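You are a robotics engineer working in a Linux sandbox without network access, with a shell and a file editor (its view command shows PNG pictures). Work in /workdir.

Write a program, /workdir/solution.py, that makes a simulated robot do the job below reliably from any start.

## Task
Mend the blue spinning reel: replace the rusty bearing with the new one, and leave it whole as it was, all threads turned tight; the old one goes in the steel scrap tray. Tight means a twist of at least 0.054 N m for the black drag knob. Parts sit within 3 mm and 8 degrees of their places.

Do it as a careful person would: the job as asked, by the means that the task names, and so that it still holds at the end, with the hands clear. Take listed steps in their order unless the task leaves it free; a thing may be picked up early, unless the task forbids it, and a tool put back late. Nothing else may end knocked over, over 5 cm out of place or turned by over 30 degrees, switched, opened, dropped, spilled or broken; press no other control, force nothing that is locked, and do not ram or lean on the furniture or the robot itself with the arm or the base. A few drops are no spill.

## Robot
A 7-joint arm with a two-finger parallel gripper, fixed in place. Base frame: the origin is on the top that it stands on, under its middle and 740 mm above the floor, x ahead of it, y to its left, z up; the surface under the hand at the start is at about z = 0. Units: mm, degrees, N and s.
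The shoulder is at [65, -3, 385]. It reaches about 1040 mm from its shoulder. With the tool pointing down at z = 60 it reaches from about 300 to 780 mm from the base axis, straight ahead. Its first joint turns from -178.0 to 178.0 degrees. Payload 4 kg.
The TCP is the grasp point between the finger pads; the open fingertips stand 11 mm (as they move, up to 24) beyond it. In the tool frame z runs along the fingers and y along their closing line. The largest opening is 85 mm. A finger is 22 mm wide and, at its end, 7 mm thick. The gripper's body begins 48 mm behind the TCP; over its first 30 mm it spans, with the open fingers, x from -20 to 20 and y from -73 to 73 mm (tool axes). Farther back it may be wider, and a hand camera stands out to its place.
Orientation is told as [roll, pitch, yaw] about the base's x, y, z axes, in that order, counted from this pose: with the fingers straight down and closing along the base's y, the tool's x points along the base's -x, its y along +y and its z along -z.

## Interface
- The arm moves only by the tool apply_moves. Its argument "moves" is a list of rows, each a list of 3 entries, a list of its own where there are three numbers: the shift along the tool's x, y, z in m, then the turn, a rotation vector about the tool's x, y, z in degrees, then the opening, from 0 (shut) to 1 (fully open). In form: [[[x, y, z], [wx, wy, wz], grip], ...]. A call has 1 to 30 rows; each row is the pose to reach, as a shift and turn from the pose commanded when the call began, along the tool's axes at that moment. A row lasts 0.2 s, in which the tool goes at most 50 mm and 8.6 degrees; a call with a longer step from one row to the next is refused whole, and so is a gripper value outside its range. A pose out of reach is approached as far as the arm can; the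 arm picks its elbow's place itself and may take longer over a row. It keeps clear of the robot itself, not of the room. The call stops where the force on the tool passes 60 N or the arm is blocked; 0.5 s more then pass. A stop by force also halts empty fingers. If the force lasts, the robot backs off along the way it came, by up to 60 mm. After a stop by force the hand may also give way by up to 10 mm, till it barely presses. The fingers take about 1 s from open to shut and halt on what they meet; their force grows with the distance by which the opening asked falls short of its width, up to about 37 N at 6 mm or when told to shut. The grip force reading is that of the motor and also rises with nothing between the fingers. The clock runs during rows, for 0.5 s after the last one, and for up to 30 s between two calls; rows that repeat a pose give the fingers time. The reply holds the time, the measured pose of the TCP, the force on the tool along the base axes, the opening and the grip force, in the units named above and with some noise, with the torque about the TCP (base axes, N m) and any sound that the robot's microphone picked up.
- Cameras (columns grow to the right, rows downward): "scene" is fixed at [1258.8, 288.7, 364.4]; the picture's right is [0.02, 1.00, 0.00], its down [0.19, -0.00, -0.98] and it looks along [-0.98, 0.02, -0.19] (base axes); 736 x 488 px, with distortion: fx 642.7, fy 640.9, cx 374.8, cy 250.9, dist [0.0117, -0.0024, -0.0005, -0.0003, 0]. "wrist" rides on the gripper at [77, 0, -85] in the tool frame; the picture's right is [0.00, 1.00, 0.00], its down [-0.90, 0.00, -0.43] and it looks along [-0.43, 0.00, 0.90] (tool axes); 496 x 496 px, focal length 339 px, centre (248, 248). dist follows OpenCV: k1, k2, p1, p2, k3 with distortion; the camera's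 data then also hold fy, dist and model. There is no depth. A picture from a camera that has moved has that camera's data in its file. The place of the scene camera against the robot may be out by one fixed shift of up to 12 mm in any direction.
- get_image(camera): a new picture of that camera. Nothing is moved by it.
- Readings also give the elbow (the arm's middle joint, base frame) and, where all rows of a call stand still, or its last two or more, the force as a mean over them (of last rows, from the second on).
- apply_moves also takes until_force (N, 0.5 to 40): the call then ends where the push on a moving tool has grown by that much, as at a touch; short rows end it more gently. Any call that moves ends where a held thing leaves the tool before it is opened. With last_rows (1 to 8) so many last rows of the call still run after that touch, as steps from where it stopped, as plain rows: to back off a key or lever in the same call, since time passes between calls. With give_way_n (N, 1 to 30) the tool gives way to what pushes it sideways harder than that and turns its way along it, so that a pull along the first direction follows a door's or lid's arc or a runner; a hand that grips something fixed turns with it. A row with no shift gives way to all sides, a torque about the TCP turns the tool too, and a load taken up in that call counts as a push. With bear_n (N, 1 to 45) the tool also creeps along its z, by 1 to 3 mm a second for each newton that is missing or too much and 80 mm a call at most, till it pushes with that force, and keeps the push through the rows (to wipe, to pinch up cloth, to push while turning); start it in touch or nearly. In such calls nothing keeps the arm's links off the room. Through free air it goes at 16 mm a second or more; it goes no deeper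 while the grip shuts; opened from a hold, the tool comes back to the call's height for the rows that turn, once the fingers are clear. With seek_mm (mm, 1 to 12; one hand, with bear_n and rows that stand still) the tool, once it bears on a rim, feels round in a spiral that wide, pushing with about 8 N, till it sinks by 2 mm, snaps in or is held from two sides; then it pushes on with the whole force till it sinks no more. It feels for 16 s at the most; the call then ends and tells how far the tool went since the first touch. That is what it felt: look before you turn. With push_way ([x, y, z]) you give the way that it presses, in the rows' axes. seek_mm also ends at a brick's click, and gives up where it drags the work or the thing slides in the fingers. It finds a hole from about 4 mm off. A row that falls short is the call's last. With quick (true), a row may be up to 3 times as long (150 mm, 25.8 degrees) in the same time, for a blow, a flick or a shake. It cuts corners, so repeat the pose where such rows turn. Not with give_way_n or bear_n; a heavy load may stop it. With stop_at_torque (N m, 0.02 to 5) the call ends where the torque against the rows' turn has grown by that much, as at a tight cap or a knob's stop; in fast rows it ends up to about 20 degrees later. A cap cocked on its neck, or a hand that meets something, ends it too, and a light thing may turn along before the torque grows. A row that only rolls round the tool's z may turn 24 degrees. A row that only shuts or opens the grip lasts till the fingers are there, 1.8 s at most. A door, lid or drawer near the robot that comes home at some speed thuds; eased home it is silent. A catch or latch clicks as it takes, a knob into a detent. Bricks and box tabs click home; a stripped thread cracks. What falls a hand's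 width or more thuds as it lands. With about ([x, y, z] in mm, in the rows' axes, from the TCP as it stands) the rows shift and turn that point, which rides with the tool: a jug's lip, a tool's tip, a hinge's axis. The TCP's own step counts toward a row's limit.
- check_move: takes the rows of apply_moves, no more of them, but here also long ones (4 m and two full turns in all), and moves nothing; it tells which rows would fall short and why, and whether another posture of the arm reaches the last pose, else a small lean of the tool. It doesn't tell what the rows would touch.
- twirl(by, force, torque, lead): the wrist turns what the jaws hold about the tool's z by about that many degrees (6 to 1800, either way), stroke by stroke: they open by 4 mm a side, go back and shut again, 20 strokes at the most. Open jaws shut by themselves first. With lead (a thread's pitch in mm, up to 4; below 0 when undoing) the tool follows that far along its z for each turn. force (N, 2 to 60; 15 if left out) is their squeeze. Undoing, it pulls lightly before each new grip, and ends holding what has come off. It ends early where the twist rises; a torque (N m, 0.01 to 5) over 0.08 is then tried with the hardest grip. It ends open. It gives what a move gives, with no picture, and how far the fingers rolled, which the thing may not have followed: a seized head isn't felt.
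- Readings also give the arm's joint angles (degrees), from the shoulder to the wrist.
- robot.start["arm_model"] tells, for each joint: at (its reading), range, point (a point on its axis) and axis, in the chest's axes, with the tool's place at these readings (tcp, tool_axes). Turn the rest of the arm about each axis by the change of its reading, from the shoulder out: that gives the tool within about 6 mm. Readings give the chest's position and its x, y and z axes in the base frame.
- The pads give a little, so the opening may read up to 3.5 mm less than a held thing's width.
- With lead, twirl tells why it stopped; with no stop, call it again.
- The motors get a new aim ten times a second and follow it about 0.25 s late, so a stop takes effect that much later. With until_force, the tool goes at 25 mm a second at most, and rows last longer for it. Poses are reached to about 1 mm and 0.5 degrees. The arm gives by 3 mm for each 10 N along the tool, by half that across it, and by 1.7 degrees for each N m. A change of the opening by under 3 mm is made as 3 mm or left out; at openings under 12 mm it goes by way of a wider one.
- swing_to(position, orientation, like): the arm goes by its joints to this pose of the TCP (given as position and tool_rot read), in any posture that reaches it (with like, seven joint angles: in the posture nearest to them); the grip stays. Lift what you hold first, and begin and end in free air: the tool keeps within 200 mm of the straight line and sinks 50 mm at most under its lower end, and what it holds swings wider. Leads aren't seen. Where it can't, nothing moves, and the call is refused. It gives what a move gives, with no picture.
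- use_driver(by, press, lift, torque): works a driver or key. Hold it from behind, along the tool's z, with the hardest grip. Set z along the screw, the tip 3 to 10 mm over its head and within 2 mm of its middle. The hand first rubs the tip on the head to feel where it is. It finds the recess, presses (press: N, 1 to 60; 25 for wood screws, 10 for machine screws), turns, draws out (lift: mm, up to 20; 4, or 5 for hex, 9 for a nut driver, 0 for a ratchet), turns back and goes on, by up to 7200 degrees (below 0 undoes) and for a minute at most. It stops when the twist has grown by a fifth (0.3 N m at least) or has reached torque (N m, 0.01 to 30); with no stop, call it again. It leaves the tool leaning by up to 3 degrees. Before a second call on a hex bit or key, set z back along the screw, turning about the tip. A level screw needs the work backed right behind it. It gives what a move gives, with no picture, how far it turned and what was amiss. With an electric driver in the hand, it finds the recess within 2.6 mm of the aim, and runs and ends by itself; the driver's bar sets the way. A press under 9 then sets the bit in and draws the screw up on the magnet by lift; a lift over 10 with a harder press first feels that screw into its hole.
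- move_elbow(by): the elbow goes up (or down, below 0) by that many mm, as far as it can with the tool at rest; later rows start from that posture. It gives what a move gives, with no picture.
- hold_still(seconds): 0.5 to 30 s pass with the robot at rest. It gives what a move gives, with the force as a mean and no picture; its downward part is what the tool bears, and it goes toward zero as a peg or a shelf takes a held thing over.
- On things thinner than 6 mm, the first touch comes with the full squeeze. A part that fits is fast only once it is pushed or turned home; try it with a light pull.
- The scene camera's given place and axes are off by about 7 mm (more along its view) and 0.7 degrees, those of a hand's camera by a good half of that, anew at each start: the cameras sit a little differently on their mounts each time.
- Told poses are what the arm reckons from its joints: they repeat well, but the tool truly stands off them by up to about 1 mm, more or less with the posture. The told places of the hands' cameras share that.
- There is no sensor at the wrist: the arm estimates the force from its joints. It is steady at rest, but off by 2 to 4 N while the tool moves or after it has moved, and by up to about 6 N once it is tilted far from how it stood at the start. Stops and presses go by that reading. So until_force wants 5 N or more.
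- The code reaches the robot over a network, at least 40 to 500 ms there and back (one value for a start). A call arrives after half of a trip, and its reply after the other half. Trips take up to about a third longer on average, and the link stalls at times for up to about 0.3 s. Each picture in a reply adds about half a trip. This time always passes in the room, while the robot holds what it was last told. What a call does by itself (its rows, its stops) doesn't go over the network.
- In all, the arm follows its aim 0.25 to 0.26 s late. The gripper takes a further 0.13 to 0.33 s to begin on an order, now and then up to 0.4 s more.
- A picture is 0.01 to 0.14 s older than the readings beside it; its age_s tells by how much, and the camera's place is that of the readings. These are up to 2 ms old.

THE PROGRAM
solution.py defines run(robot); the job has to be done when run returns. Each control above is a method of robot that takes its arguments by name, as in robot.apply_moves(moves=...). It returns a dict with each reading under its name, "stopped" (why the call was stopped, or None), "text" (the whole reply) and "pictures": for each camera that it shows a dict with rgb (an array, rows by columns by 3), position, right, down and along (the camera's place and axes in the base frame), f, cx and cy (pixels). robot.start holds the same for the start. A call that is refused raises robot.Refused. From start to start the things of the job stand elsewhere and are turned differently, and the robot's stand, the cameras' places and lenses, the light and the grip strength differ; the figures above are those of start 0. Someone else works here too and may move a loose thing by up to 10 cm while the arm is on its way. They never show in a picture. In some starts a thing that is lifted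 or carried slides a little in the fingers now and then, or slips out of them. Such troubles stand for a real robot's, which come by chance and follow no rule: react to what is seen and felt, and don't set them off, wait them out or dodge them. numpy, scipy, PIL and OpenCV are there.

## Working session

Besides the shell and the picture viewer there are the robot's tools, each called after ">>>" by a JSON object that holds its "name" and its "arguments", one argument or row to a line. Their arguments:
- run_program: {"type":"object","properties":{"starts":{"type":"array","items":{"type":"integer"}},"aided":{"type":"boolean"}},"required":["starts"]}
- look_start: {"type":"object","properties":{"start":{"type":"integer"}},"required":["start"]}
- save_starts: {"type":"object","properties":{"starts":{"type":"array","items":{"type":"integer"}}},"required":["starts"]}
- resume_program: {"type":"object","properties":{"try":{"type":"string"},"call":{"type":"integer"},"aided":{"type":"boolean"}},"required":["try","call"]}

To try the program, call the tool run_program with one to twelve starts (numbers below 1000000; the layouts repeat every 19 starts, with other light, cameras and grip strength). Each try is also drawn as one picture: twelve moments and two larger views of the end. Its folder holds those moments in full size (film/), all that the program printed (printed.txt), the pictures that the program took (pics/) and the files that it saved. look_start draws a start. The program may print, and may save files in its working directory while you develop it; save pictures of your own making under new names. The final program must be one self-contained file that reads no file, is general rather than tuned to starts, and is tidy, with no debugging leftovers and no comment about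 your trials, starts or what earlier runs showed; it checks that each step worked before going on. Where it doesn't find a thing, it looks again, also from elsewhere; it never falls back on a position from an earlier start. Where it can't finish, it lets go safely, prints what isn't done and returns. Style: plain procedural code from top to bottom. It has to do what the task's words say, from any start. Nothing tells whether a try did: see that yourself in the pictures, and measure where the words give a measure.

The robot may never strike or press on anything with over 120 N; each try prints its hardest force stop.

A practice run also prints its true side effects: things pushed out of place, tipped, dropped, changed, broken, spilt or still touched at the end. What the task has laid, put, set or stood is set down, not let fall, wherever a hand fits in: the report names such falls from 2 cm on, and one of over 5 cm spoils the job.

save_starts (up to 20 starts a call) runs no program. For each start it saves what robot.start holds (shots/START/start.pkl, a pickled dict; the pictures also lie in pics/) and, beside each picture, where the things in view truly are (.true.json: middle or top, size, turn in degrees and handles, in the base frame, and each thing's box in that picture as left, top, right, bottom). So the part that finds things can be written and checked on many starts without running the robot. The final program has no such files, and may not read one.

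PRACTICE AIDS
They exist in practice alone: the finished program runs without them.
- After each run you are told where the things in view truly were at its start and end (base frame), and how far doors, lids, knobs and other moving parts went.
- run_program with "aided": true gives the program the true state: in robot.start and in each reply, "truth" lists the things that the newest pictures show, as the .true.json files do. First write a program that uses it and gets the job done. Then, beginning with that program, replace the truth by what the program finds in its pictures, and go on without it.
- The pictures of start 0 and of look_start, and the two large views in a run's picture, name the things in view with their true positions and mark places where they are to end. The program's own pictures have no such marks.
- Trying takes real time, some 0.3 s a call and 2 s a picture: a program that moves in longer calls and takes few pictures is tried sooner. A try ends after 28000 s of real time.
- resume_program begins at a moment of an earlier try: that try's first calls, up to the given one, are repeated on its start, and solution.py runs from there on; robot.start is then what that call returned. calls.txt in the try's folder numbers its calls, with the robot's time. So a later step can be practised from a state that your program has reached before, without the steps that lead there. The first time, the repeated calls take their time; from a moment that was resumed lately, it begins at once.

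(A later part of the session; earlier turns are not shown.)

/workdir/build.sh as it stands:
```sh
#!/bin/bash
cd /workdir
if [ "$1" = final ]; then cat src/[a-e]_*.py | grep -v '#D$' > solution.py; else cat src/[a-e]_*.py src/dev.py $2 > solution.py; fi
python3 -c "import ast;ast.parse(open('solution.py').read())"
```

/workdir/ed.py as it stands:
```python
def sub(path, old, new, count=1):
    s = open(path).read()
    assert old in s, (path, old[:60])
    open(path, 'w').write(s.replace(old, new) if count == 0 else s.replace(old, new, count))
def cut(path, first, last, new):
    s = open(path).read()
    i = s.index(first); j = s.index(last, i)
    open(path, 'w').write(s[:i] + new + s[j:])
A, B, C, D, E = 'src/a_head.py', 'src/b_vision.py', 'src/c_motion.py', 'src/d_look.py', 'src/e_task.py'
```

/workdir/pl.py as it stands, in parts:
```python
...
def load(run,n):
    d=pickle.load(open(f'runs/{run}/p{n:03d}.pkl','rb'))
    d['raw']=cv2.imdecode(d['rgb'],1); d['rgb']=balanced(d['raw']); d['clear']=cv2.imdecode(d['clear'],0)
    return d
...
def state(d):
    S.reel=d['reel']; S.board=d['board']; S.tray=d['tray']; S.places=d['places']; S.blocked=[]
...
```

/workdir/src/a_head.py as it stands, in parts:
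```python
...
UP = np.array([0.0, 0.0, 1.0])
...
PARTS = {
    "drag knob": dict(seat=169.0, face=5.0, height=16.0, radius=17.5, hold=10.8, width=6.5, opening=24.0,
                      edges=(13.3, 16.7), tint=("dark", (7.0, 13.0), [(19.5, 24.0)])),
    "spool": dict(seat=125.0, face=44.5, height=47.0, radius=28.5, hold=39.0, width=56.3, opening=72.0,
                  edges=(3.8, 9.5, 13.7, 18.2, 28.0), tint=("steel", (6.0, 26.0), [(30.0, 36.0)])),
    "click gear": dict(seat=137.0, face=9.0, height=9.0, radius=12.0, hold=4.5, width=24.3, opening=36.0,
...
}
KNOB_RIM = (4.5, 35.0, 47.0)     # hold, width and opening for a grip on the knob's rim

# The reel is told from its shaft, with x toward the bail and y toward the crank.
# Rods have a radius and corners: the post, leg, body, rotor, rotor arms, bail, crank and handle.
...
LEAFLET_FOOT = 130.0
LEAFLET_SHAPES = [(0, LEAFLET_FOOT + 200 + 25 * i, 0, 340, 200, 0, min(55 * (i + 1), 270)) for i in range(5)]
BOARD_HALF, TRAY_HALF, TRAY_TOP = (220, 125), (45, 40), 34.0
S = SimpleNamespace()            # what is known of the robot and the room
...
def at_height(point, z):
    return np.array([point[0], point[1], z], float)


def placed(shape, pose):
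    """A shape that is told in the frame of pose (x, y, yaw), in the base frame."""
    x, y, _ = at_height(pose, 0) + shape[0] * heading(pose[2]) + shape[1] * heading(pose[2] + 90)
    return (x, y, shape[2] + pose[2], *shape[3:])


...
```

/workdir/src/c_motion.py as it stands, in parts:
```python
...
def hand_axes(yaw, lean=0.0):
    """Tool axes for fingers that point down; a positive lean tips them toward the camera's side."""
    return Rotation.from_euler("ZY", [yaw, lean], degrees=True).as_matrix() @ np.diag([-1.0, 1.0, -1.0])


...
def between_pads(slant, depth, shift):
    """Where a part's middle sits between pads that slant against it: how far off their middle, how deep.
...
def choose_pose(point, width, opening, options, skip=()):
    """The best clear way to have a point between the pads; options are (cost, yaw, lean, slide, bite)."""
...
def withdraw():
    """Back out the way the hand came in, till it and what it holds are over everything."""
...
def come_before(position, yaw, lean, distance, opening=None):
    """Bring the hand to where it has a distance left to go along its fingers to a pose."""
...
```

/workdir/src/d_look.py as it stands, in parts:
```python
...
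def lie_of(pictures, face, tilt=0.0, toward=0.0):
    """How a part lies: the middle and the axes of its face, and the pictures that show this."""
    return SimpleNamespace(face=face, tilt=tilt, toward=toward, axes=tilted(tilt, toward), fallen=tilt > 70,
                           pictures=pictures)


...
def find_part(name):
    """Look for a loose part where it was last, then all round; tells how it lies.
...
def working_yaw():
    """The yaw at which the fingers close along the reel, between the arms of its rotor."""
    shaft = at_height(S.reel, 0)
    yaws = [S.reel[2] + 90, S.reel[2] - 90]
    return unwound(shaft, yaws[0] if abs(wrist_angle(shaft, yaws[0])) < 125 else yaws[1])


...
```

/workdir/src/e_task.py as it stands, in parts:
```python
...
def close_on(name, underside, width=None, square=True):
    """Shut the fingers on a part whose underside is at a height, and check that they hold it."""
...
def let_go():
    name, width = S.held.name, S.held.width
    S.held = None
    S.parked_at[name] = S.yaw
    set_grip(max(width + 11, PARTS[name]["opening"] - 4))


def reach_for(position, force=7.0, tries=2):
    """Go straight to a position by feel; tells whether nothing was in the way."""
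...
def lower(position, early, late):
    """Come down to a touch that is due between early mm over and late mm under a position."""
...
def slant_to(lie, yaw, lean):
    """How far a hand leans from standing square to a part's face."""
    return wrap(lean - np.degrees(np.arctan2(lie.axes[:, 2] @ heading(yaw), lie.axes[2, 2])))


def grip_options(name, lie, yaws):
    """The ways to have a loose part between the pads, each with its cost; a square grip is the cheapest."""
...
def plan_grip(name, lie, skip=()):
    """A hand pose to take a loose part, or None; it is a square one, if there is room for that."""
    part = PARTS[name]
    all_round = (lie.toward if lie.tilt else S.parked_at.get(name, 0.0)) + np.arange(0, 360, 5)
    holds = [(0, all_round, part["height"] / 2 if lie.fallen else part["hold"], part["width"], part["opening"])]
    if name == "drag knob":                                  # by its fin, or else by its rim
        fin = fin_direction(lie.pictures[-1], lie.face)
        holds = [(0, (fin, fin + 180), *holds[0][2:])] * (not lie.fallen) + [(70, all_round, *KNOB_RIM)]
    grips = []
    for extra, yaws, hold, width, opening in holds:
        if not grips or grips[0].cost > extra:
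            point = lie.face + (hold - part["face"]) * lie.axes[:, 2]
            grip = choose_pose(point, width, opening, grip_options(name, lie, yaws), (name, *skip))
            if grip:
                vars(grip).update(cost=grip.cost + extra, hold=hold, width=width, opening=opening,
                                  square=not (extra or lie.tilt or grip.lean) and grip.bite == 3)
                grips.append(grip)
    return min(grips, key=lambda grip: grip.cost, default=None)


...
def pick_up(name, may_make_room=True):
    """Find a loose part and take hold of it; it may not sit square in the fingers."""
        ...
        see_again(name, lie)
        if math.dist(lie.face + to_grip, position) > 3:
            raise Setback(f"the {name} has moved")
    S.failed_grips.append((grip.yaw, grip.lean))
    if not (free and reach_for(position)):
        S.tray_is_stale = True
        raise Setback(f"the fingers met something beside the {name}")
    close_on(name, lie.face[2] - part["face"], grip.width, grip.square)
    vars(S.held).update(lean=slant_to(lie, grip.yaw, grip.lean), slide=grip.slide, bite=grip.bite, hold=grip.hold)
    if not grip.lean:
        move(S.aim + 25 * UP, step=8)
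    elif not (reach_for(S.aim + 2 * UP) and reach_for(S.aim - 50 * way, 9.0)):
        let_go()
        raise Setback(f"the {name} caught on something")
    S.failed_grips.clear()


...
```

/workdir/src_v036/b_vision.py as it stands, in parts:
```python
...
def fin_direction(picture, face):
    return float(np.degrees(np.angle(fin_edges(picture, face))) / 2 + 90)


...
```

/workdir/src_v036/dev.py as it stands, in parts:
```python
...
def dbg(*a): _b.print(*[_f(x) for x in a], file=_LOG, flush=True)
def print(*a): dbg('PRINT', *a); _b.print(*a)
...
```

```bash
cd /workdir && cp final_v036.py solution.py; d=$(ls -d runs/*_start189 | tail -1); echo $d; grep -v "^   \. \|>>\|^PIC" $d/log.txt | cut -c1-190 | head -48
```

```text
runs/045_start189
===== find the reel, the tray and the new bearing
===== take off the drag knob
===== take off the spool
===== take off the click gear
===== put the rusty bearing in the scrap tray
===== fit the new bearing
  is_part collar [490.55 365.46 128.  ] [0. 0. 1.] [0.66] [0.66]
  likely new bearing 0.61 [360.13 511.72  23.  ]
  likely new bearing 0.48 [449.2 512.   23. ]
  flat new bearing 0.31 [357.93 513.61  21.  ]
  is_part new bearing [359.97 511.     9.  ] [0. 0. 1.] [0.23 0.3 ] [0.   0.02]
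  slanted new bearing 0.31 [358.5  512.89  17.59] 14 162
  flat again 0.30
  standing new bearing 0.78 [359.64 512.43  80.  ]
  standing face [361.23 516.71   9.3 ] 80.00 0.48 0.49
grasp new bearing offset=[ 0.31  3.53 19.03] yaw=265.00 lean=7.50 slide=-6.00 bite=6.00 room=4.77 cost=153.34 hold=4.50 width=19.70 opening=32.00 square=False
PRINT the fingers met something beside the new bearing; trying again
tray 0.96 [447.94 509.04  10.  ]
  is_part collar [490.73 365.52 128.  ] [0. 0. 1.] [0.64] [0.66]
  likely new bearing 0.61 [200.1  579.15  23.  ]
  likely new bearing 0.61 [359.03 510.75  23.  ]
  likely new bearing 0.48 [540.02 457.16  23.  ]
  flat new bearing 0.05 [187.31 578.7    5.  ]
  is_part new bearing [187.08 580.09   9.  ] [0. 0. 1.] [0.07 0.02] [0. 0.]
  slanted new bearing 0.08 [193.84 575.42  14.56] 60 304
  flat again 0.07
  standing new bearing 0.44 [173.65 605.6  135.  ]
  standing face [173.47 611.78   7.17] 135.00 0.48 0.05
  standing face [173.5  599.09  10.69] 315.00 0.49 0.00
  flat new bearing 0.28 [360.29 512.71  15.  ]
  is_part new bearing [359.3  513.98   9.  ] [0. 0. 1.] [0.2  0.26] [0. 0.]
  slanted new bearing 0.33 [358.85 512.86  14.95] 36 160
  flat again 0.30
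  standing new bearing 0.73 [359.71 511.45  75.  ]
  standing face [360.64 515.86   7.38] 75.00 0.48 0.47
grasp new bearing offset=[ 0.31  3.53 19.03] yaw=85.00 lean=-7.50 slide=6.00 bite=6.00 room=4.98 cost=225.14 hold=4.50 width=19.70 opening=32.00 square=False
spot new bearing [330.64 317.78  14.  ] offset=[-10.29   3.74  15.96] yaw=-20.00 lean=-52.50 slide=6.00 bite=6.00 room=19.07 cost=55.20
  taken 0 1789
PRINT the new bearing slipped out of the fingers; trying again
height on shaft new bearing [-2.47  0.3   3.  ] 0.23 1.08
  is_part collar [490.43 365.54 128.  ] [0. 0. 1.] [0.63] [0.65]
  likely new bearing 1.05 [219.7  359.15  23.  ]
  flat new bearing 1.25 [218.81 359.1    7.  ]
  is_part new bearing [218.92 359.45   9.  ] [0. 0. 1.] [0.85 0.83] [0.83 0.79]
grasp new bearing offset=[ 0.   0.  21.4] yaw=270.00 lean=0.00 slide=0.00 bite=3.00 room=50.00 cost=0.04 hold=4.50 width=19.70 opening=32.00 square=True
  again [0.01 0.5  0.  ]
  is_part new bearing [218.93 359.95   9.  ] [0. 0. 1.] [0.83 0.86] [0.95 0.84]
  again [0.01 0.05 0.  ]
```

```bash
cd /workdir && d=runs/045_start189; grep -B7 "fingers met something" $d/log.txt | cut -c1-200; echo; awk '/^grasp/{n++} n==2' $d/log.txt | grep -v PIC | cut -c1-200 | sed -n 1,26p; grep -n "def come_before" -A16 src/c_motion.py; grep -n "^def feel" -A14 src/c_motion.py
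```

```text
PIC 8 
   . apply 11 {'until_force': 7.0} 329.60 (469) [359.9, 514.0, 40.7] [-0.1, 7.1, -95.0] F [-2.5, -0.6, 2.5] Tz 0.07 w 32.90 j [52, -11, 20]
PIC 9 
   . apply 4 {'until_force': 7.0} 331.10 (472) [360.4, 514.2, 38.6] [-0.1, 7.1, -95.1] F [-3.7, 1.5, 0.4] Tz -0.02 w 32.90 j [52, -10, 19]
     >> stopped in row 4: touch
   . apply 3 {'until_force': 7.0} 332.20 (474) [360.0, 514.1, 38.5] [-0.1, 7.1, -95.1] F [-4.6, 0.7, 2.5] Tz -0.14 w 32.90 j [52, -10, 19]
     >> stopped in row 3: touch
PRINT the fingers met something beside the new bearing; trying again

grasp new bearing offset=[ 0.31  3.53 19.03] yaw=85.00 lean=-7.50 slide=6.00 bite=6.00 room=4.98 cost=225.14 hold=4.50 width=19.70 opening=32.00 square=False
   . apply 22  396.00 (547) [358.1, 502.2, 232.2] [-0.1, -0.4, 85.0] F [-1.3, 1.4, 2.5] Tz -0.04 w 32.90 j [66, 14, -147]
   . apply 1  396.80 (549) [358.4, 502.3, 232.0] [-0.1, -0.3, 85.2] F [-1.2, 1.2, 2.3] Tz -0.04 w 32.90 j [66, 14, -147]
   . apply 4  398.10 (550) [358.2, 502.9, 138.5] [-0.3, -7.5, 85.1] F [-2.2, 1.5, 3.4] Tz 0.01 w 32.90 j [62, 8, -142]
   . apply 3  399.30 (551) [359.7, 509.9, 84.0] [-0.3, -7.4, 85.1] F [-2.3, 0.9, 1.9] Tz 0.09 w 32.90 j [62, 7, -141]
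   . apply 11 {'until_force': 7.0} 402.20 (554) [359.6, 515.4, 42.0] [-0.3, -7.4, 85.1] F [-1.4, -0.2, 2.8] Tz 0.16 w 32.90 j [62, 7, -140]
   . apply 4 {'until_force': 7.0} 403.70 (556) [359.5, 516.6, 28.9] [-0.3, -7.4, 85.1] F [-2.9, 0.1, 4.0] Tz 0.14 w 32.90 j [62, 7, -140]
   . apply 1  405.00 (558) [360.3, 517.0, 29.1] [0.1, -7.8, 85.1] F [-2.7, 0.7, 4.5] Tz -0.01 w 19.20 j [61, 6, -139]
   . apply 1 {'until_force': 7.0} 405.80 (560) [360.1, 516.7, 30.9] [0.1, -7.8, 85.1] F [-1.9, 1.7, 2.0] Tz -0.05 w 19.20 j [61, 6, -139]
   . apply 13 {'until_force': 9.0} 409.00 (564) [358.7, 510.5, 80.7] [0.1, -7.8, 85.1] F [-3.6, 1.3, 0.7] Tz -0.24 w 19.20 j [62, 7, -140]
spot new bearing [330.64 317.78  14.  ] offset=[-10.29   3.74  15.96] yaw=-20.00 lean=-52.50 slide=6.00 bite=6.00 room=19.07 cost=55.20
   . apply 3  415.90 (579) [357.9, 502.0, 138.0] [0.1, -7.7, 85.1] F [-4.1, 0.1, 2.1] Tz -0.10 w 19.20 j [62, 8, -141]
   . apply 4  417.20 (582) [358.4, 502.1, 232.4] [0.0, -0.2, 84.9] F [-2.2, 0.3, 2.1] Tz -0.18 w 19.20 j [66, 13, -147]
   . apply 30  423.80 (595) [333.2, 339.6, 231.7] [0.2, 0.0, -50.0] F [-2.0, 0.4, 1.3] Tz 0.04 w 19.20 j [20, -48, 48]
   . apply 4  425.20 (598) [330.2, 317.7, 232.0] [0.0, 0.0, -20.1] F [-2.6, 1.1, 2.0] Tz -0.04 w 19.20 j [13, -56, 73]
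  taken 0 1789
   . move_ 0 {'by': 250} 427.40 (602) [329.9, 318.2, 231.5] [0.0, 0.0, -20.2] F [-1.6, 0.7, 1.9] Tz 0.10 w 19.20 j [36, -19, 98]
     >> out of reach, approached as far as the arm can: row 1
   . apply 3  428.50 (605) [237.9, 351.2, 231.4] [0.1, -0.1, -20.2] F [-2.1, 2.0, 2.1] Tz -0.08 w 19.20 j [48, -20, 84]
   . apply 7  430.80 (609) [237.6, 351.4, 120.8] [0.5, -52.7, -20.1] F [-4.0, 1.6, 2.8] Tz 0.02 w 0.00 j [108, 16, 25]
     >> heard: thud | stopped in row 7: the held thing left the tool; the commanded pose is now the measured one
PRINT the new bearing slipped out of the fingers; trying again
   . apply 1  432.10 (610) [237.8, 351.6, 120.8] [0.5, -52.7, -20.1] F [-3.3, 0.7, 3.2] Tz 0.03 w 30.00 j [108, 16, 26]
   . apply 8  434.30 (612) [237.3, 351.5, 232.1] [0.4, -0.2, -19.4] F [-2.7, 1.1, 1.7] Tz -0.01 w 30.00 j [52, -15, 88]
   . apply 8  436.50 (614) [483.7, 368.2, 242.0] [0.2, 0.1, -19.6] F [-4.1, 0.3, 1.9] Tz 0.01 w 30.00 j [34, -12, 113]
   . apply 3  437.80 (616) [569.6, 337.0, 241.9] [0.3, 0.1, -19.5] F [-2.6, 0.6, 1.4] Tz 0.10 w 30.00 j [28, -12, 121]
266:def come_before(position, yaw, lean, distance, opening=None):
267-    """Bring the hand to where it has a distance left to go along its fingers to a pose."""
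268-    top, entry = way_in(position, yaw, lean)
269-    travel(top, yaw)
270-    if opening:
271-        set_grip(opening)
272-    if lean or np.linalg.norm((top - entry)[:2]) > 3:
273-        move(entry, lean=lean, step=25)
274-        S.entry = entry
275-    move(position - distance * hand_axes(yaw, lean)[:, 2], step=25)
276-
277-
278-def unwind_arm(near):
279-    """Bring the arm into its plain posture, elbow up and wrist mid-range, high over a place."""
280-    yaw = unwound(near, bearing_of(near - S.shoulder) + 180)
281-    high = within_reach(at_height(near, 420))
282-    way = at_height(high - S.aim, 0)                         # level at first: the elbow may be close to the robot's mast
212:def feel(distance, force=6.0, step=4.0, way=None):
213-    """Go along the fingers, or another way, till a touch; tells how much of the distance is left."""
214-    way = hand_axes(S.yaw, S.lean)[:, 2] if way is None else way
215-    start, end = S.position, S.aim + distance * way
216-    stopped = glide(end, step=step, until_force=force)
217-    return abs(distance) - abs((S.position - start) @ way) if stopped else 0.0
218-
219-
220-def set_grip(opening):
221-    S.grip = opening / 85
222-    send([(S.aim, S.aim_axes)])
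223-    return S.reply["width"]
224-
225-
226-def withdraw():
```

```bash
cd /workdir && python3 mkres.py 044_start125 30 7 'S.places = {"drag knob": np.array([660., -5, 14]), "rusty bearing": np.array([700., 203, 18])}; S.last_seen = dict(S.places, spool=np.array([520., 30, 14])); S.parked_at = {"spool": 120.}' && ./build.sh dev res.py && tail -6 res.py | cut -c1-250
```

```text
        S.shoulder = np.array([59.9, 0.1, 384.9])
        S.reel, S.board, S.tray, S.camera_error = np.array([619.855, 100.712, 45.0]), np.array([624.412, 86.937, 45.0]), np.array([699.679, 201.575, 170.0]), np.array([1.739, -2.572, 3.363, -0.02, 0.121, -0.028])
        S.places = {'new bearing': np.array([773.412, 110.15, 14.0]), 'drag knob': np.array([659.964, -6.411, 14.0]), 'spool': np.array([490.061, -4.987, 14.0]), 'click gear': np.array([730.478, 51.581, 14.0]), 'rusty bearing': np.array([699.993, 202
        S.last_seen = dict(S.places); S.stack = ['new bearing', 'click gear']; S.grip = min(1.0, S.reply["width"] / 85); S.first_turns = {'drag knob': S.reel[2], 'spool': S.reel[2] + 20}
        S.places = {"drag knob": np.array([660., -5, 14]), "rusty bearing": np.array([700., 203, 18])}; S.last_seen = dict(S.places, spool=np.array([520., 30, 14])); S.parked_at = {"spool": 120.}
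    if _K[0] > 7: _attempt(step, *parts)
```

>>> {"name": "resume_program", "arguments": {
  "try": "037_start125",
  "call": 243
}}

```text
start 125: the program ran to its end; ended at 553 s after 60 calls; force stops 0; side effects: none; picture: runs/046_start125/film.png
truly, at the start (base frame, mm): new bearing middle [772.0, 112.0, 18.0], turned 79.0 degrees; spool with green line middle [619.0, 103.0, 148.0], turned 45.0 degrees; black drag knob middle [619.0, 103.0, 177.0], turned 45.0 degrees; scrap top [701.0, 203.0, 18.0], turned -9.0 degrees; spinning reel leaflet middle [441.0, 296.0, 133.0], turned 42.0 degrees; blue spinning reel middle [580.0, 93.0, 94.0], turned 45.0 degrees
truly, at the end (base frame, mm): new bearing middle [619.0, 103.0, 133.0], turned 98.0 degrees; brass click gear middle [619.0, 103.0, 141.0], turned 45.0 degrees; spool with green line middle [454.0, 136.0, 27.0], turned 130.0 degrees; black drag knob middle [660.0, -5.0, 22.0], turned 56.0 degrees; rusty bearing middle [700.0, 203.0, 22.0], turned 165.0 degrees; scrap top [701.0, 203.0, 18.0], turned -9.0 degrees; spinning reel leaflet middle [441.0, 297.0, 133.0], turned 41.0 degrees; blue spinning reel middle [581.0, 93.0, 94.0], turned 45.0 degrees; reel service board middle [622.0, 85.0, 7.0], turned 45.0 degrees; steel scrap tray middle [701.0, 203.0, 24.0], turned -9.0 degrees
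there is no room to grip the spool; trying again
there is no room to grip the spool; trying again
there is no room to grip the spool; trying again
there is no room to grip the spool; trying again
there is no room to grip the spool; trying again
there is no room to grip the spool; trying again
there is no room to grip the spool; trying again
Could not fit the spool: too many attempts failed.
Not done: fit the spool; screw the drag knob tight.
```

```bash
cd /workdir && cp final_v036.py solution.py; d=$(ls -d runs/*_start125 | tail -1); echo $d; grep -v "^   \. \|>>\|^PIC\|=====" $d/log.txt | cut -c1-190 | head -40; grep -c "leant" $d/log.txt
```

```text
runs/046_start125
  is_part click gear [619.37 100.64 146.  ] [0. 0. 1.] [0.45] [0.72]
  likely spool 0.61 [467.5  125.94  58.5 ]
  flat spool 0.14 [466.55 125.81  46.5 ]
  is_part spool [467.   124.41  44.5 ] [0. 0. 1.] [0.07 0.05] [0.21 0.1 ]
  upturned [457.95 127.74  47.  ] [0.21 0.22] [0.2  0.03]
  toppled 1.38 [454.67 133.74  36.  ]
PRINT there is no room to grip the spool; trying again
  is_part click gear [619.71 100.92 146.  ] [0. 0. 1.] [0.44] [0.72]
  likely spool 0.61 [459.17 138.26  58.5 ]
  flat spool 0.21 [459.5  134.98  76.5 ]
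  is_part spool [456.71 134.92  44.5 ] [0. 0. 1.] [0.05 0.11] [0.3  0.17]
  upturned [452.68 133.7   47.  ] [0.37 0.31] [0.29 0.33]
  toppled 1.40 [454.44 134.5   36.  ]
PRINT there is no room to grip the spool; trying again
  is_part click gear [619.67 100.71 146.  ] [0. 0. 1.] [0.44] [0.72]
  likely spool 0.61 [458.94 138.15  58.5 ]
  flat spool 0.20 [458.31 137.8   54.5 ]
  is_part spool [456.7  134.66  44.5 ] [0. 0. 1.] [0.04 0.12] [0.3  0.17]
  upturned [453.12 133.58  47.  ] [0.36 0.31] [0.29 0.31]
  toppled 1.39 [454.52 133.96  36.  ]
PRINT there is no room to grip the spool; trying again
  is_part click gear [619.66 100.95 146.  ] [0. 0. 1.] [0.44] [0.72]
  likely spool 0.61 [461.14 139.38  58.5 ]
  flat spool 0.21 [458.49 138.2   70.5 ]
  is_part spool [456.14 134.82  44.5 ] [0. 0. 1.] [0.03 0.09] [0.31 0.19]
  upturned [453.11 133.85  47.  ] [0.36 0.29] [0.29 0.31]
  toppled 1.40 [454.24 134.32  36.  ]
PRINT there is no room to grip the spool; trying again
  is_part click gear [619.64 100.66 146.  ] [0. 0. 1.] [0.43] [0.72]
  likely spool 0.61 [459.74 138.82  58.5 ]
  flat spool 0.20 [459.98 136.01  78.5 ]
  is_part spool [456.78 135.06  44.5 ] [0. 0. 1.] [0.04 0.1 ] [0.3  0.17]
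  upturned [453.4 134.1  47. ] [0.36 0.3 ] [0.3  0.29]
  toppled 1.40 [454.43 133.82  36.  ]
PRINT there is no room to grip the spool; trying again
  is_part click gear [619.69 100.66 146.  ] [0. 0. 1.] [0.43] [0.72]
  likely spool 0.61 [459.93 138.32  58.5 ]
  flat spool 0.20 [458.45 137.67  68.5 ]
  is_part spool [457.06 135.23  44.5 ] [0. 0. 1.] [0.04 0.12] [0.29 0.16]
  upturned [453.58 133.8   47.  ] [0.36 0.31] [0.3 0.3]
0
```

```bash
cd /workdir && python3 - <<'EOF'
exec(open('ed.py').read())
cut(E, '''    holds = [(0, all_round, part["height"] / 2''', '''    return min(grips, key=''', '''    holds = [(0, lie, all_round, part["height"] / 2 if lie.fallen else part["hold"], part["width"], part["opening"])]
    if name == "drag knob":                                  # by its fin, or else by its rim
        fin = fin_direction(lie.pictures[-1], lie.face)
        holds = [(0, lie, (fin, fin + 180), *holds[0][3:])] * (not lie.fallen) + [(70, lie, all_round, *KNOB_RIM)]
    if name == "spool" and lie.tilt == 90:                   # or else by its ends; it is set down on its side then
        holds += [(200, lie_of(lie.pictures, lie.face), (lie.toward - 90, lie.toward + 90), *SPOOL_ENDS)]
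    grips = []
    for extra, taken_as, yaws, hold, width, opening in holds:
        if not grips or grips[0].cost > extra:
            point = lie.face + (hold - part["face"]) * lie.axes[:, 2]
            grip = choose_pose(point, width, opening, grip_options(name, taken_as, yaws), (name, *skip))
            if grip:
                vars(grip).update(cost=grip.cost + extra, hold=hold, width=width, opening=opening,
                                  slant=slant_to(taken_as, grip.yaw, grip.lean),
                                  square=not (extra or lie.tilt or grip.lean) and grip.bite == 3)
                grips.append(grip)
''')
sub(E, "lean=slant_to(lie, grip.yaw, grip.lean), slide", "lean=grip.slant, slide")
sub(A, '''KNOB_RIM = (4.5, 35.0, 47.0)     # hold, width and opening for a grip on the knob's rim
''', '''KNOB_RIM = (4.5, 35.0, 47.0)     # hold, width and opening for a grip on the knob's rim
SPOOL_ENDS = (23.5, 46.5, 66.0)  # and on the ends of the spool
''')
EOF
./build.sh dev res.py
```

```text
(no output)
```

>>> {"name": "resume_program", "arguments": {
  "try": "037_start125",
  "call": 243
}}

```text
start 125: the program ran to its end; ended at 851 s after 200 calls; force stops 0; side effects: none; picture: runs/047_start125/film.png
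truly, at the start (base frame, mm): new bearing middle [772.0, 112.0, 18.0], turned 79.0 degrees; spool with green line middle [619.0, 103.0, 148.0], turned 45.0 degrees; black drag knob middle [619.0, 103.0, 177.0], turned 45.0 degrees; scrap top [701.0, 203.0, 18.0], turned -9.0 degrees; spinning reel leaflet middle [441.0, 296.0, 133.0], turned 42.0 degrees; blue spinning reel middle [580.0, 93.0, 94.0], turned 45.0 degrees
truly, at the end (base frame, mm): spool with green line middle [618.0, 101.0, 148.0], turned 165.0 degrees; black drag knob middle [619.0, 102.0, 177.0], turned 47.0 degrees; rusty bearing middle [700.0, 203.0, 22.0], turned 165.0 degrees; scrap top [701.0, 203.0, 18.0], turned -9.0 degrees; blue spinning reel middle [580.0, 92.0, 94.0], turned 45.0 degrees; reel service board middle [622.0, 84.0, 7.0], turned 45.0 degrees; spinning reel leaflet middle [441.0, 297.0, 133.0], turned 41.0 degrees; steel scrap tray middle [701.0, 203.0, 24.0], turned -9.0 degrees
The drag knob is tight: 0.48 N m.
The reel is mended.
```

```bash
cd /workdir && cp final_v036.py solution.py; d=$(ls -d runs/*_start125 | tail -1); echo $d; grep -v "^   \. \|>>\|^PIC\|=====\|is_part\|again \[" $d/log.txt | cut -c1-210 | head -32; grep -c "leant" $d/log.txt
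```

```text
runs/047_start125
  likely spool 0.61 [467.5  125.94  58.5 ]
  flat spool 0.14 [467.14 126.13  44.5 ]
  upturned [458.   127.28  47.  ] [0.21 0.22] [0.2  0.04]
  toppled 1.38 [454.62 133.74  35.  ]
grasp spool offset=[ 3.96 -5.65 20.07] yaw=125.00 lean=-7.50 slide=-4.22 bite=1.02 room=3.61 cost=353.49 hold=23.50 width=46.50 opening=66.00 slant=-7.50 square=False
spot spool [744.62  79.87  14.  ] offset=[ 2.36 -6.47 19.97] yaw=110.00 lean=-7.50 slide=-4.22 bite=1.02 room=20.41 cost=0.60
  taken 0 5032
  likely spool 0.61 [746.12  82.25  58.5 ]
  flat spool 0.27 [745.39  75.96  70.5 ]
  upturned [740.66  72.26  61.  ] [0.18 0.25] [0.37 0.46]
  toppled 1.40 [739.07  80.22  22.  ]
grasp spool offset=[ 0.    0.   14.04] yaw=202.00 lean=0.00 slide=-0.00 bite=6.00 room=13.67 cost=125.33 hold=23.50 width=56.30 opening=72.00 slant=90.00 square=False
spot spool [504.2  -47.41  14.  ] offset=[-9.9  -7.46  7.16] yaw=217.00 lean=60.00 slide=-0.00 bite=6.00 room=50.00 cost=30.60
  taken 0 5326
  likely spool 1.06 [494.69 -55.63  58.5 ]
  flat spool 1.00 [494.41 -55.54  56.5 ]
grasp spool offset=[ 0.    0.   17.04] yaw=217.14 lean=0.00 slide=0.00 bite=3.00 room=8.54 cost=14.52 hold=39.00 width=56.30 opening=72.00 slant=0.00 square=True
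in hand spool 0.62 [1.53 0.25 0.  ]
spot spool [744.62  79.87  14.  ] offset=[ 0.    0.   17.04] yaw=135.00 lean=0.00 slide=0.00 bite=3.00 room=23.30 cost=0.00
  taken 0 5032
  likely spool 1.07 [745.04  79.61  58.5 ]
  flat spool 1.02 [744.85  79.63  56.5 ]
grasp spool offset=[ 0.    0.   17.04] yaw=134.80 lean=0.00 slide=0.00 bite=3.00 room=22.03 cost=0.01 hold=39.00 width=56.30 opening=72.00 slant=0.00 square=True
in hand spool 0.62 [ 1.54  0.95 -0.01]
seated spool -0.20
height on shaft spool [-0.92 -0.01 -1.  ] 0.71 0.12
  likely drag knob 0.90 [660.43  -5.7   19.  ]
  likely drag knob 0.61 [555.96 113.14  19.  ]
  likely drag knob 0.60 [494.39 159.38  19.  ]
  flat drag knob 0.98 [660.65  -5.65  21.  ]
grasp drag knob offset=[ 0.   0.  21.4] yaw=235.60 lean=0.00 slide=0.00 bite=3.00 room=16.48 cost=1.50 hold=10.80 width=6.50 opening=24.00 slant=0.00 square=True
in hand drag knob 0.48 [ 0.16  1.05 -0.  ]
0
```

```bash
cd /workdir && cp -r src src_v047 && grep -n "===== fit the click" -B3 -A4 runs/044_start1004/log.txt | cut -c1-130; T=$(grep -B8 "===== fit the click" runs/044_start1004/log.txt | grep "apply" | tail -1 | sed 's/.* \([0-9.]*\) ([0-9]*) .*/\1/'); echo $T; awk -v t=$T '$2+0>=t-0.05 && n++<3' runs/044_start1004/calls.txt; N=$(awk '/^PIC/{n=$2} /===== fit the click/{print n}' runs/044_start1004/log.txt); python3 mkres.py 044_start1004 $N 6 && cat >> res.py <<'EOF'
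_attempt3 = attempt
def stand(name, spot):
    lie, part = find_part(name), PARTS[name]
    slide, bite = between_pads(52.5, 3.0, 0)
    point = lie.face + (part["hold"] - part["face"]) * UP
    pose = choose_pose(point, part["width"], part["opening"], [(0, y, l, *between_pads(l, 3.0, 0)) for y in range(0, 360, 15) for l in (60, -60)], (name,))
    dbg("STAGE", pose)
    come_before(point + pose.offset, pose.yaw, pose.lean, 55, part["opening"]); reach_for(point + pose.offset)
    close_on(name, lie.face[2] - part["face"], square=False)
    reach_for(S.aim + 2 * UP); reach_for(S.aim - 50 * hand_axes(S.yaw, S.lean)[:, 2], 9.0); withdraw()
    p2 = spot + (part["radius"] + 0.5) * UP
    pose = choose_pose(p2 + 3 * UP, part["width"], part["opening"], [(0, y, -pose.lean / 2, pose.slide, pose.bite) for y in range(0, 360, 15)], (name,))
    dbg("STAGE", pose)
    come_before(p2 + pose.offset + 10 * UP, pose.yaw, pose.lean, 45); lower(p2 + pose.offset, 6, 4); let_go(); withdraw()
def shift(name, spot):
    pick_up(name); part = PARTS[name]
    yaw = working_yaw(); pos = spot + S.held.drop * UP
    come_before(pos + 7 * UP, yaw, 0.0, 45); lower(pos, 7, 8); let_go(); withdraw()
def attempt(step, *parts):
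    if step is fit and parts == ("click gear",):
        stand("click gear", S.places["click gear"].copy())
    if step is screw_on:
        shift("drag knob", at_height(placed((40, 156, 0), S.reel), 0))
    _attempt3(step, *parts)
EOF
./build.sh dev res.py
```

```text
281-PIC 39 
282-height on shaft new bearing [-0.26 -0.08 -1.  ] 1.02 0.50
283-  is_part new bearing [488.79 364.2  136.  ] [0. 0. 1.] [0.59 0.68] [0.74 0.91]
284:===== fit the click gear
285-   . apply 2  394.10 (590) [489.3, 345.5, 232.2] [0.1, 0.0, -88.8] F [0.0, -0.2, 0.2] Tz 0.11 w 30.80 j [32, -13, 45]
286-PIC 40 
287-  is_part new bearing [488.93 364.75 137.  ] [0. 0. 1.] [0.52] [0.75]
288-   . apply 4  397.00 (594) [359.9, 342.7, 230.9] [-0.1, 0.0, -89.3] F [0.6, 0.9, -0.4] Tz 0.30 w 30.80 j [39, -14, 34]
391.30
215 391.3 s apply_moves
216 391.5 s get_image
217 394.1 s apply_moves
```

>>> {"name": "resume_program", "arguments": {
  "try": "044_start1004",
  "call": 216
}}

```text
start 1004: the program crashed; ended at 397 s after 4 calls; force stops 0; side effects: none; picture: runs/048_start1004/film.png
truly, at the start (base frame, mm): new bearing middle [384.0, 361.0, 18.0], turned -19.0 degrees; spool with green line middle [490.0, 365.0, 148.0], turned 180.0 degrees; black drag knob middle [490.0, 365.0, 177.0], turned 180.0 degrees; scrap top [283.0, 478.0, 18.0], turned -27.0 degrees; steel scrap tray middle [283.0, 478.0, 24.0], turned -27.0 degrees
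truly, at the end (base frame, mm): new bearing middle [489.0, 365.0, 133.0], turned -83.0 degrees; brass click gear middle [358.0, 410.0, 18.0], turned -150.0 degrees; spool with green line middle [439.0, 470.0, 38.0], turned 165.0 degrees; black drag knob middle [548.0, 460.0, 22.0], turned -95.0 degrees; rusty bearing middle [287.0, 482.0, 22.0], turned 150.0 degrees; scrap top [283.0, 478.0, 18.0], turned -27.0 degrees; steel scrap tray middle [283.0, 478.0, 24.0], turned -27.0 degrees; blue spinning reel middle [523.0, 344.0, 94.0], turned -180.0 degrees; reel service board middle [500.0, 380.0, 7.0], turned 180.0 degrees; spinning reel leaflet middle [517.0, 89.0, 133.0], turned 178.0 degrees
Traceback (most recent call last):
  File "solution.py", line 1715, in run
    _run2(R())
    ~~~~~^^^^^
  File "solution.py", line 1704, in run
    try: _run(_Wrap(robot))
         ~~~~^^^^^^^^^^^^^^
  File "solution.py", line 1660, in run
    attempt(step, *parts)
    ~~~~~~~^^^^^^^^^^^^^^
  File "solution.py", line 1747, in attempt
    stand("click gear", S.places["click gear"].copy())
    ~~~~~^^^^^^^^^^^^^^^^^^^^^^^^^^^^^^^^^^^^^^^^^^^^^
  File "solution.py", line 1734, in stand
    come_before(point + pose.offset, pose.yaw, pose.lean, 55, part["opening"]); reach_for(point + pose.offset)
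                        ^^^^^^^^^^^
AttributeError: 'NoneType' object has no attribute 'offset'
```

```bash
cd /workdir && cp final_v036.py solution.py; d=$(ls -d runs/*_start1004 | tail -1); echo $d; grep -v "^   \. \|>>\|^PIC\|is_part\|again \[\|likely\|taken" $d/log.txt | cut -c1-170 | tail -n +7 | head -50; grep -c "leant" $d/log.txt
```

```text
runs/048_start1004
===== fit the click gear
  flat click gear 1.20 [357.36 409.02  23.  ]
STAGE None
Traceback (most recent call last):
  File "solution.py", line 1704, in run
    try: _run(_Wrap(robot))
         ~~~~^^^^^^^^^^^^^^
  File "solution.py", line 1660, in run
    attempt(step, *parts)
    ~~~~~~~^^^^^^^^^^^^^^
  File "solution.py", line 1747, in attempt
    stand("click gear", S.places["click gear"].copy())
    ~~~~~^^^^^^^^^^^^^^^^^^^^^^^^^^^^^^^^^^^^^^^^^^^^^
  File "solution.py", line 1734, in stand
    come_before(point + pose.offset, pose.yaw, pose.lean, 55, part["opening"]); reach_for(point + pose.offset)
                        ^^^^^^^^^^^
AttributeError: 'NoneType' object has no attribute 'offset'

CPU 0.61 wall 5.21
0
```

```bash
cd /workdir && python3 - <<'EOF'
exec(open('ed.py').read())
sub('res.py','[(0, y, l, *between_pads(l, 3.0, 0)) for y in range(0, 360, 15) for l in (60, -60)]','[(60 - abs(l), y, l, *between_pads(l, d, 0)) for y in range(0, 360, 10) for l in (60, -60, 52.5, -52.5, 45, -45) for d in (3.0, 1.5)]')
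sub('res.py','choose_pose(p2 + 3 * UP,','choose_pose(p2 + 7 * UP,')
sub('res.py','-pose.lean / 2,','pose.lean - 88 * np.sign(pose.lean),')
EOF
./build.sh dev res.py
```

```text
(no output)
```

>>> {"name": "resume_program", "arguments": {
  "try": "044_start1004",
  "call": 216
}}

```text
start 1004: the program ran to its end; ended at 1252 s after 325 calls; force stops 0; side effects: none; picture: runs/049_start1004/film.png
truly, at the start (base frame, mm): new bearing middle [384.0, 361.0, 18.0], turned -19.0 degrees; spool with green line middle [490.0, 365.0, 148.0], turned 180.0 degrees; black drag knob middle [490.0, 365.0, 177.0], turned 180.0 degrees; scrap top [283.0, 478.0, 18.0], turned -27.0 degrees; steel scrap tray middle [283.0, 478.0, 24.0], turned -27.0 degrees
truly, at the end (base frame, mm): spool with green line middle [489.0, 365.0, 148.0], turned -179.0 degrees; black drag knob middle [452.0, 208.0, 8.0], turned -89.0 degrees; rusty bearing middle [287.0, 482.0, 22.0], turned 150.0 degrees; scrap top [283.0, 478.0, 18.0], turned -27.0 degrees; spinning reel leaflet middle [517.0, 89.0, 133.0], turned 178.0 degrees; blue spinning reel middle [523.0, 344.0, 94.0], turned -180.0 degrees; reel service board middle [500.0, 380.0, 7.0], turned 180.0 degrees; steel scrap tray middle [283.0, 478.0, 24.0], turned -27.0 degrees
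the click gear is no longer where it was; trying again
there is no room to grip the drag knob; trying again
there is no room to grip the drag knob; trying again
there is no room to grip the drag knob; trying again
there is no room to grip the drag knob; trying again
there is no room to grip the drag knob; trying again
there is no room to grip the drag knob; trying again
there is no room to grip the drag knob; trying again
Could not screw the drag knob tight: too many attempts failed.
Not done: screw the drag knob tight.
```

```bash
cd /workdir && cp final_v036.py solution.py; d=$(ls -d runs/*_start1004 | tail -1); echo $d; grep -v "^   \. \|>>\|^PIC\|is_part\|again \[\|likely\|taken" $d/log.txt | cut -c1-150 | tail -n +7 | head -60; grep -c "leant" $d/log.txt
```

```text
runs/049_start1004
===== fit the click gear
  flat click gear 1.18 [357.32 408.98  23.  ]
STAGE offset=[-8.02  4.63 23.31] yaw=150 lean=45 slide=-9.94 bite=1.06 room=13.35 cost=23.15
STAGE offset=[-22.97   0.    10.06] yaw=0 lean=-43 slide=-9.94 bite=1.06 room=4.10 cost=37.44
  flat click gear 0.33 [356.63 409.83  33.  ]
  slanted click gear 0.68 [355.39 409.32  27.61] 64 180
  flat again 0.53
grasp click gear offset=[-14.31   0.    18.8 ] yaw=360 lean=-15.00 slide=-8.96 bite=2.22 room=15.51 cost=103.04 hold=4.50 width=24.30 opening=36.00 sl
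PRINT the click gear is no longer where it was; trying again
  flat click gear 0.34 [356.8  410.38  31.  ]
  slanted click gear 0.69 [355.33 409.43  27.85] 60 180
  flat again 0.53
grasp click gear offset=[-14.26   0.    18.92] yaw=360 lean=-15.00 slide=-8.88 bite=2.12 room=15.35 cost=101.44 hold=4.50 width=24.30 opening=36.00 sl
spot click gear [368.32 339.43  14.  ] offset=[-9.25  0.   21.81] yaw=180.00 lean=45.00 slide=-8.88 bite=2.12 room=27.16 cost=7.20
  flat click gear 1.20 [363.28 339.42  23.  ]
grasp click gear offset=[ 0.    0.   21.09] yaw=329.96 lean=0.00 slide=0.00 bite=3.00 room=14.48 cost=45.05 hold=4.50 width=24.30 opening=36.00 slant=
in hand click gear 0.95 [-1.28 -0.42 -0.01]
seated click gear 0.00
height on shaft click gear [ 0.06  0.1  -1.  ] 1.00 0.06
===== fit the spool
  flat spool 1.07 [438.94 468.6   56.5 ]
grasp spool offset=[ 0.    0.   17.04] yaw=255.00 lean=0.00 slide=0.00 bite=3.00 room=16.18 cost=0.64 hold=39.00 width=56.30 opening=72.00 slant=0.00 
in hand spool 0.73 [ 0.45 -0.39  0.  ]
seated spool -0.30
height on shaft spool [-0.81 -0.41 -2.  ] 0.77 0.12
===== screw the drag knob tight
  flat drag knob 0.91 [547.26 458.79  21.  ]
grasp drag knob offset=[ 0.   0.  21.4] yaw=265.30 lean=0.00 slide=0.00 bite=3.00 room=16.93 cost=0.22 hold=10.80 width=6.50 opening=24.00 slant=0.00 
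  flat drag knob 0.40 [519.34 321.47  29.  ]
  slanted knob's underside 0.41 [516.45 319.95  31.39] 24 30
  slanted drag knob 0.41 [531.17 316.93  27.35] 44 344
  flat again 0.28
  flat drag knob 0.20 [518.81 355.6   -1.  ]
  slanted knob's underside 0.31 [524.55 373.03  51.04] 34 204
  slanted drag knob 0.40 [515.82 372.24  46.19] 74 36
  flat again 0.16
  flat drag knob 0.17 [594.54 367.3   47.  ]
  slanted drag knob 0.49 [585.28 365.19  52.53] 34 46
  flat again 0.21
  flat drag knob 0.38 [455.89 319.28  29.  ]
  slanted knob's underside 0.34 [456.25 317.14  28.39] 44 220
  slanted drag knob 0.45 [454.87 317.17  31.87] 44 220
  flat again 0.35
  flat drag knob 0.13 [505.73 238.07   1.  ]
  slanted knob's underside 0.13 [488.61 267.49  23.25] 36 150
  slanted drag knob 0.23 [489.29 267.43  47.6 ] 50 220
  flat again 0.17
  flat drag knob 0.32 [320.02 486.03  35.  ]
  slanted knob's underside 0.29 [325.48 487.92  22.08] 54 230
  slanted drag knob 0.46 [322.26 494.97  27.64] 74 244
  flat again 0.32
  flat drag knob 0.21 [267.69 429.84  25.  ]
  slanted knob's underside 0.37 [266.55 439.2    9.35] 74 244
  slanted drag knob 0.51 [268.31 437.31  14.92] 74 248
  flat again 0.23
  flat drag knob 0.24 [369.   241.23   1.  ]
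  slanted knob's underside 0.17 [373.15 254.91  40.33] 74 70
  slanted drag knob 0.25 [369.81 243.38   3.87] 20 292
  flat again 0.24
  flat drag knob 0.39 [499.01 355.05  -1.  ]
0
```

```bash
cd /workdir && python3 - <<'EOF'
exec(open('ed.py').read())
sub(A,'[(0, LEAFLET_FOOT + 200 + 25 * i, 0, 340, 200, 0, min(55 * (i + 1), 270)) for i in range(5)]','[(0, LEAFLET_FOOT + 200 + 12 * i, 0, 340, 200, 0, 27 * (i + 1)) for i in range(10)]')
EOF
d=runs/049_start1004; grep -B6 -m1 "no room to grip" $d/log.txt | grep -v "^   \." | cut -c1-150; N=$(awk '/^PIC/{n=$2} /no room to grip/{print n; exit}' $d/log.txt); cat > t47.py <<EOF
exec(open('pl.py').read())
import time
p=load('049_start1004',$N); state(p); S.links=np.array([420.787, 314.483, 309.601]); S.shoulder=np.array([60.1,0,384.7]); S.yaw=200; S.held=None; S.failed_grips=[]; S.parked_at={}
t=time.time(); print(plan_grip('drag knob',lie_of([p],np.array([452,208,5.]))), time.time()-t)
for name in ('new bearing','click gear'):
    for u in (-150,-60,40,140):
        t=time.time(); g=plan_grip(name,lie_of([p],at_height(placed((u,160,0),S.reel),9))); print(name,u,g and (round(g.yaw),g.lean,round(g.room,1)),round(time.time()-t,1))
EOF
python3 t47.py
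```

```text
PIC 88 
PIC 89 
  slanted drag knob 0.78 [453.92 210.19  16.38] 14 88
  flat again 0.48
  is_part drag knob [453.92 210.19  16.38] [0.01 0.24 0.97] [0.51 0.33] [0.71 0.57]
PRINT there is no room to grip the drag knob; trying again
None 2.0393872261047363
new bearing -150 (270, np.float64(-7.5), np.float64(0.4)) 1.7
new bearing -60 (270, np.float64(-7.5), np.float64(0.4)) 2.0
new bearing 40 None 2.0
new bearing 140 (270, np.float64(-7.5), np.float64(0.4)) 1.7
click gear -150 (270, np.float64(-7.5), np.float64(2.2)) 1.6
click gear -60 (270, np.float64(-7.5), np.float64(2.2)) 1.8
click gear 40 None 1.9
click gear 140 (270, np.float64(-7.5), np.float64(2.2)) 1.6
```

```bash
cd /workdir && cp src_v047/a_head.py src/a_head.py && diff -r src src_v047 && python3 t47.py
```

```text
None 1.4138002395629883
new bearing -150 (270, np.float64(-15.0), np.float64(1.4)) 1.2
new bearing -60 (270, np.float64(-15.0), np.float64(1.3)) 1.4
new bearing 40 None 1.3
new bearing 140 (270, np.float64(-15.0), np.float64(1.4)) 1.2
click gear -150 (270, np.float64(-15.0), np.float64(3.2)) 1.1
click gear -60 (270, np.float64(-15.0), np.float64(1.0)) 1.3
click gear 40 None 1.3
click gear 140 (270, np.float64(-15.0), np.float64(3.2)) 1.1
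```

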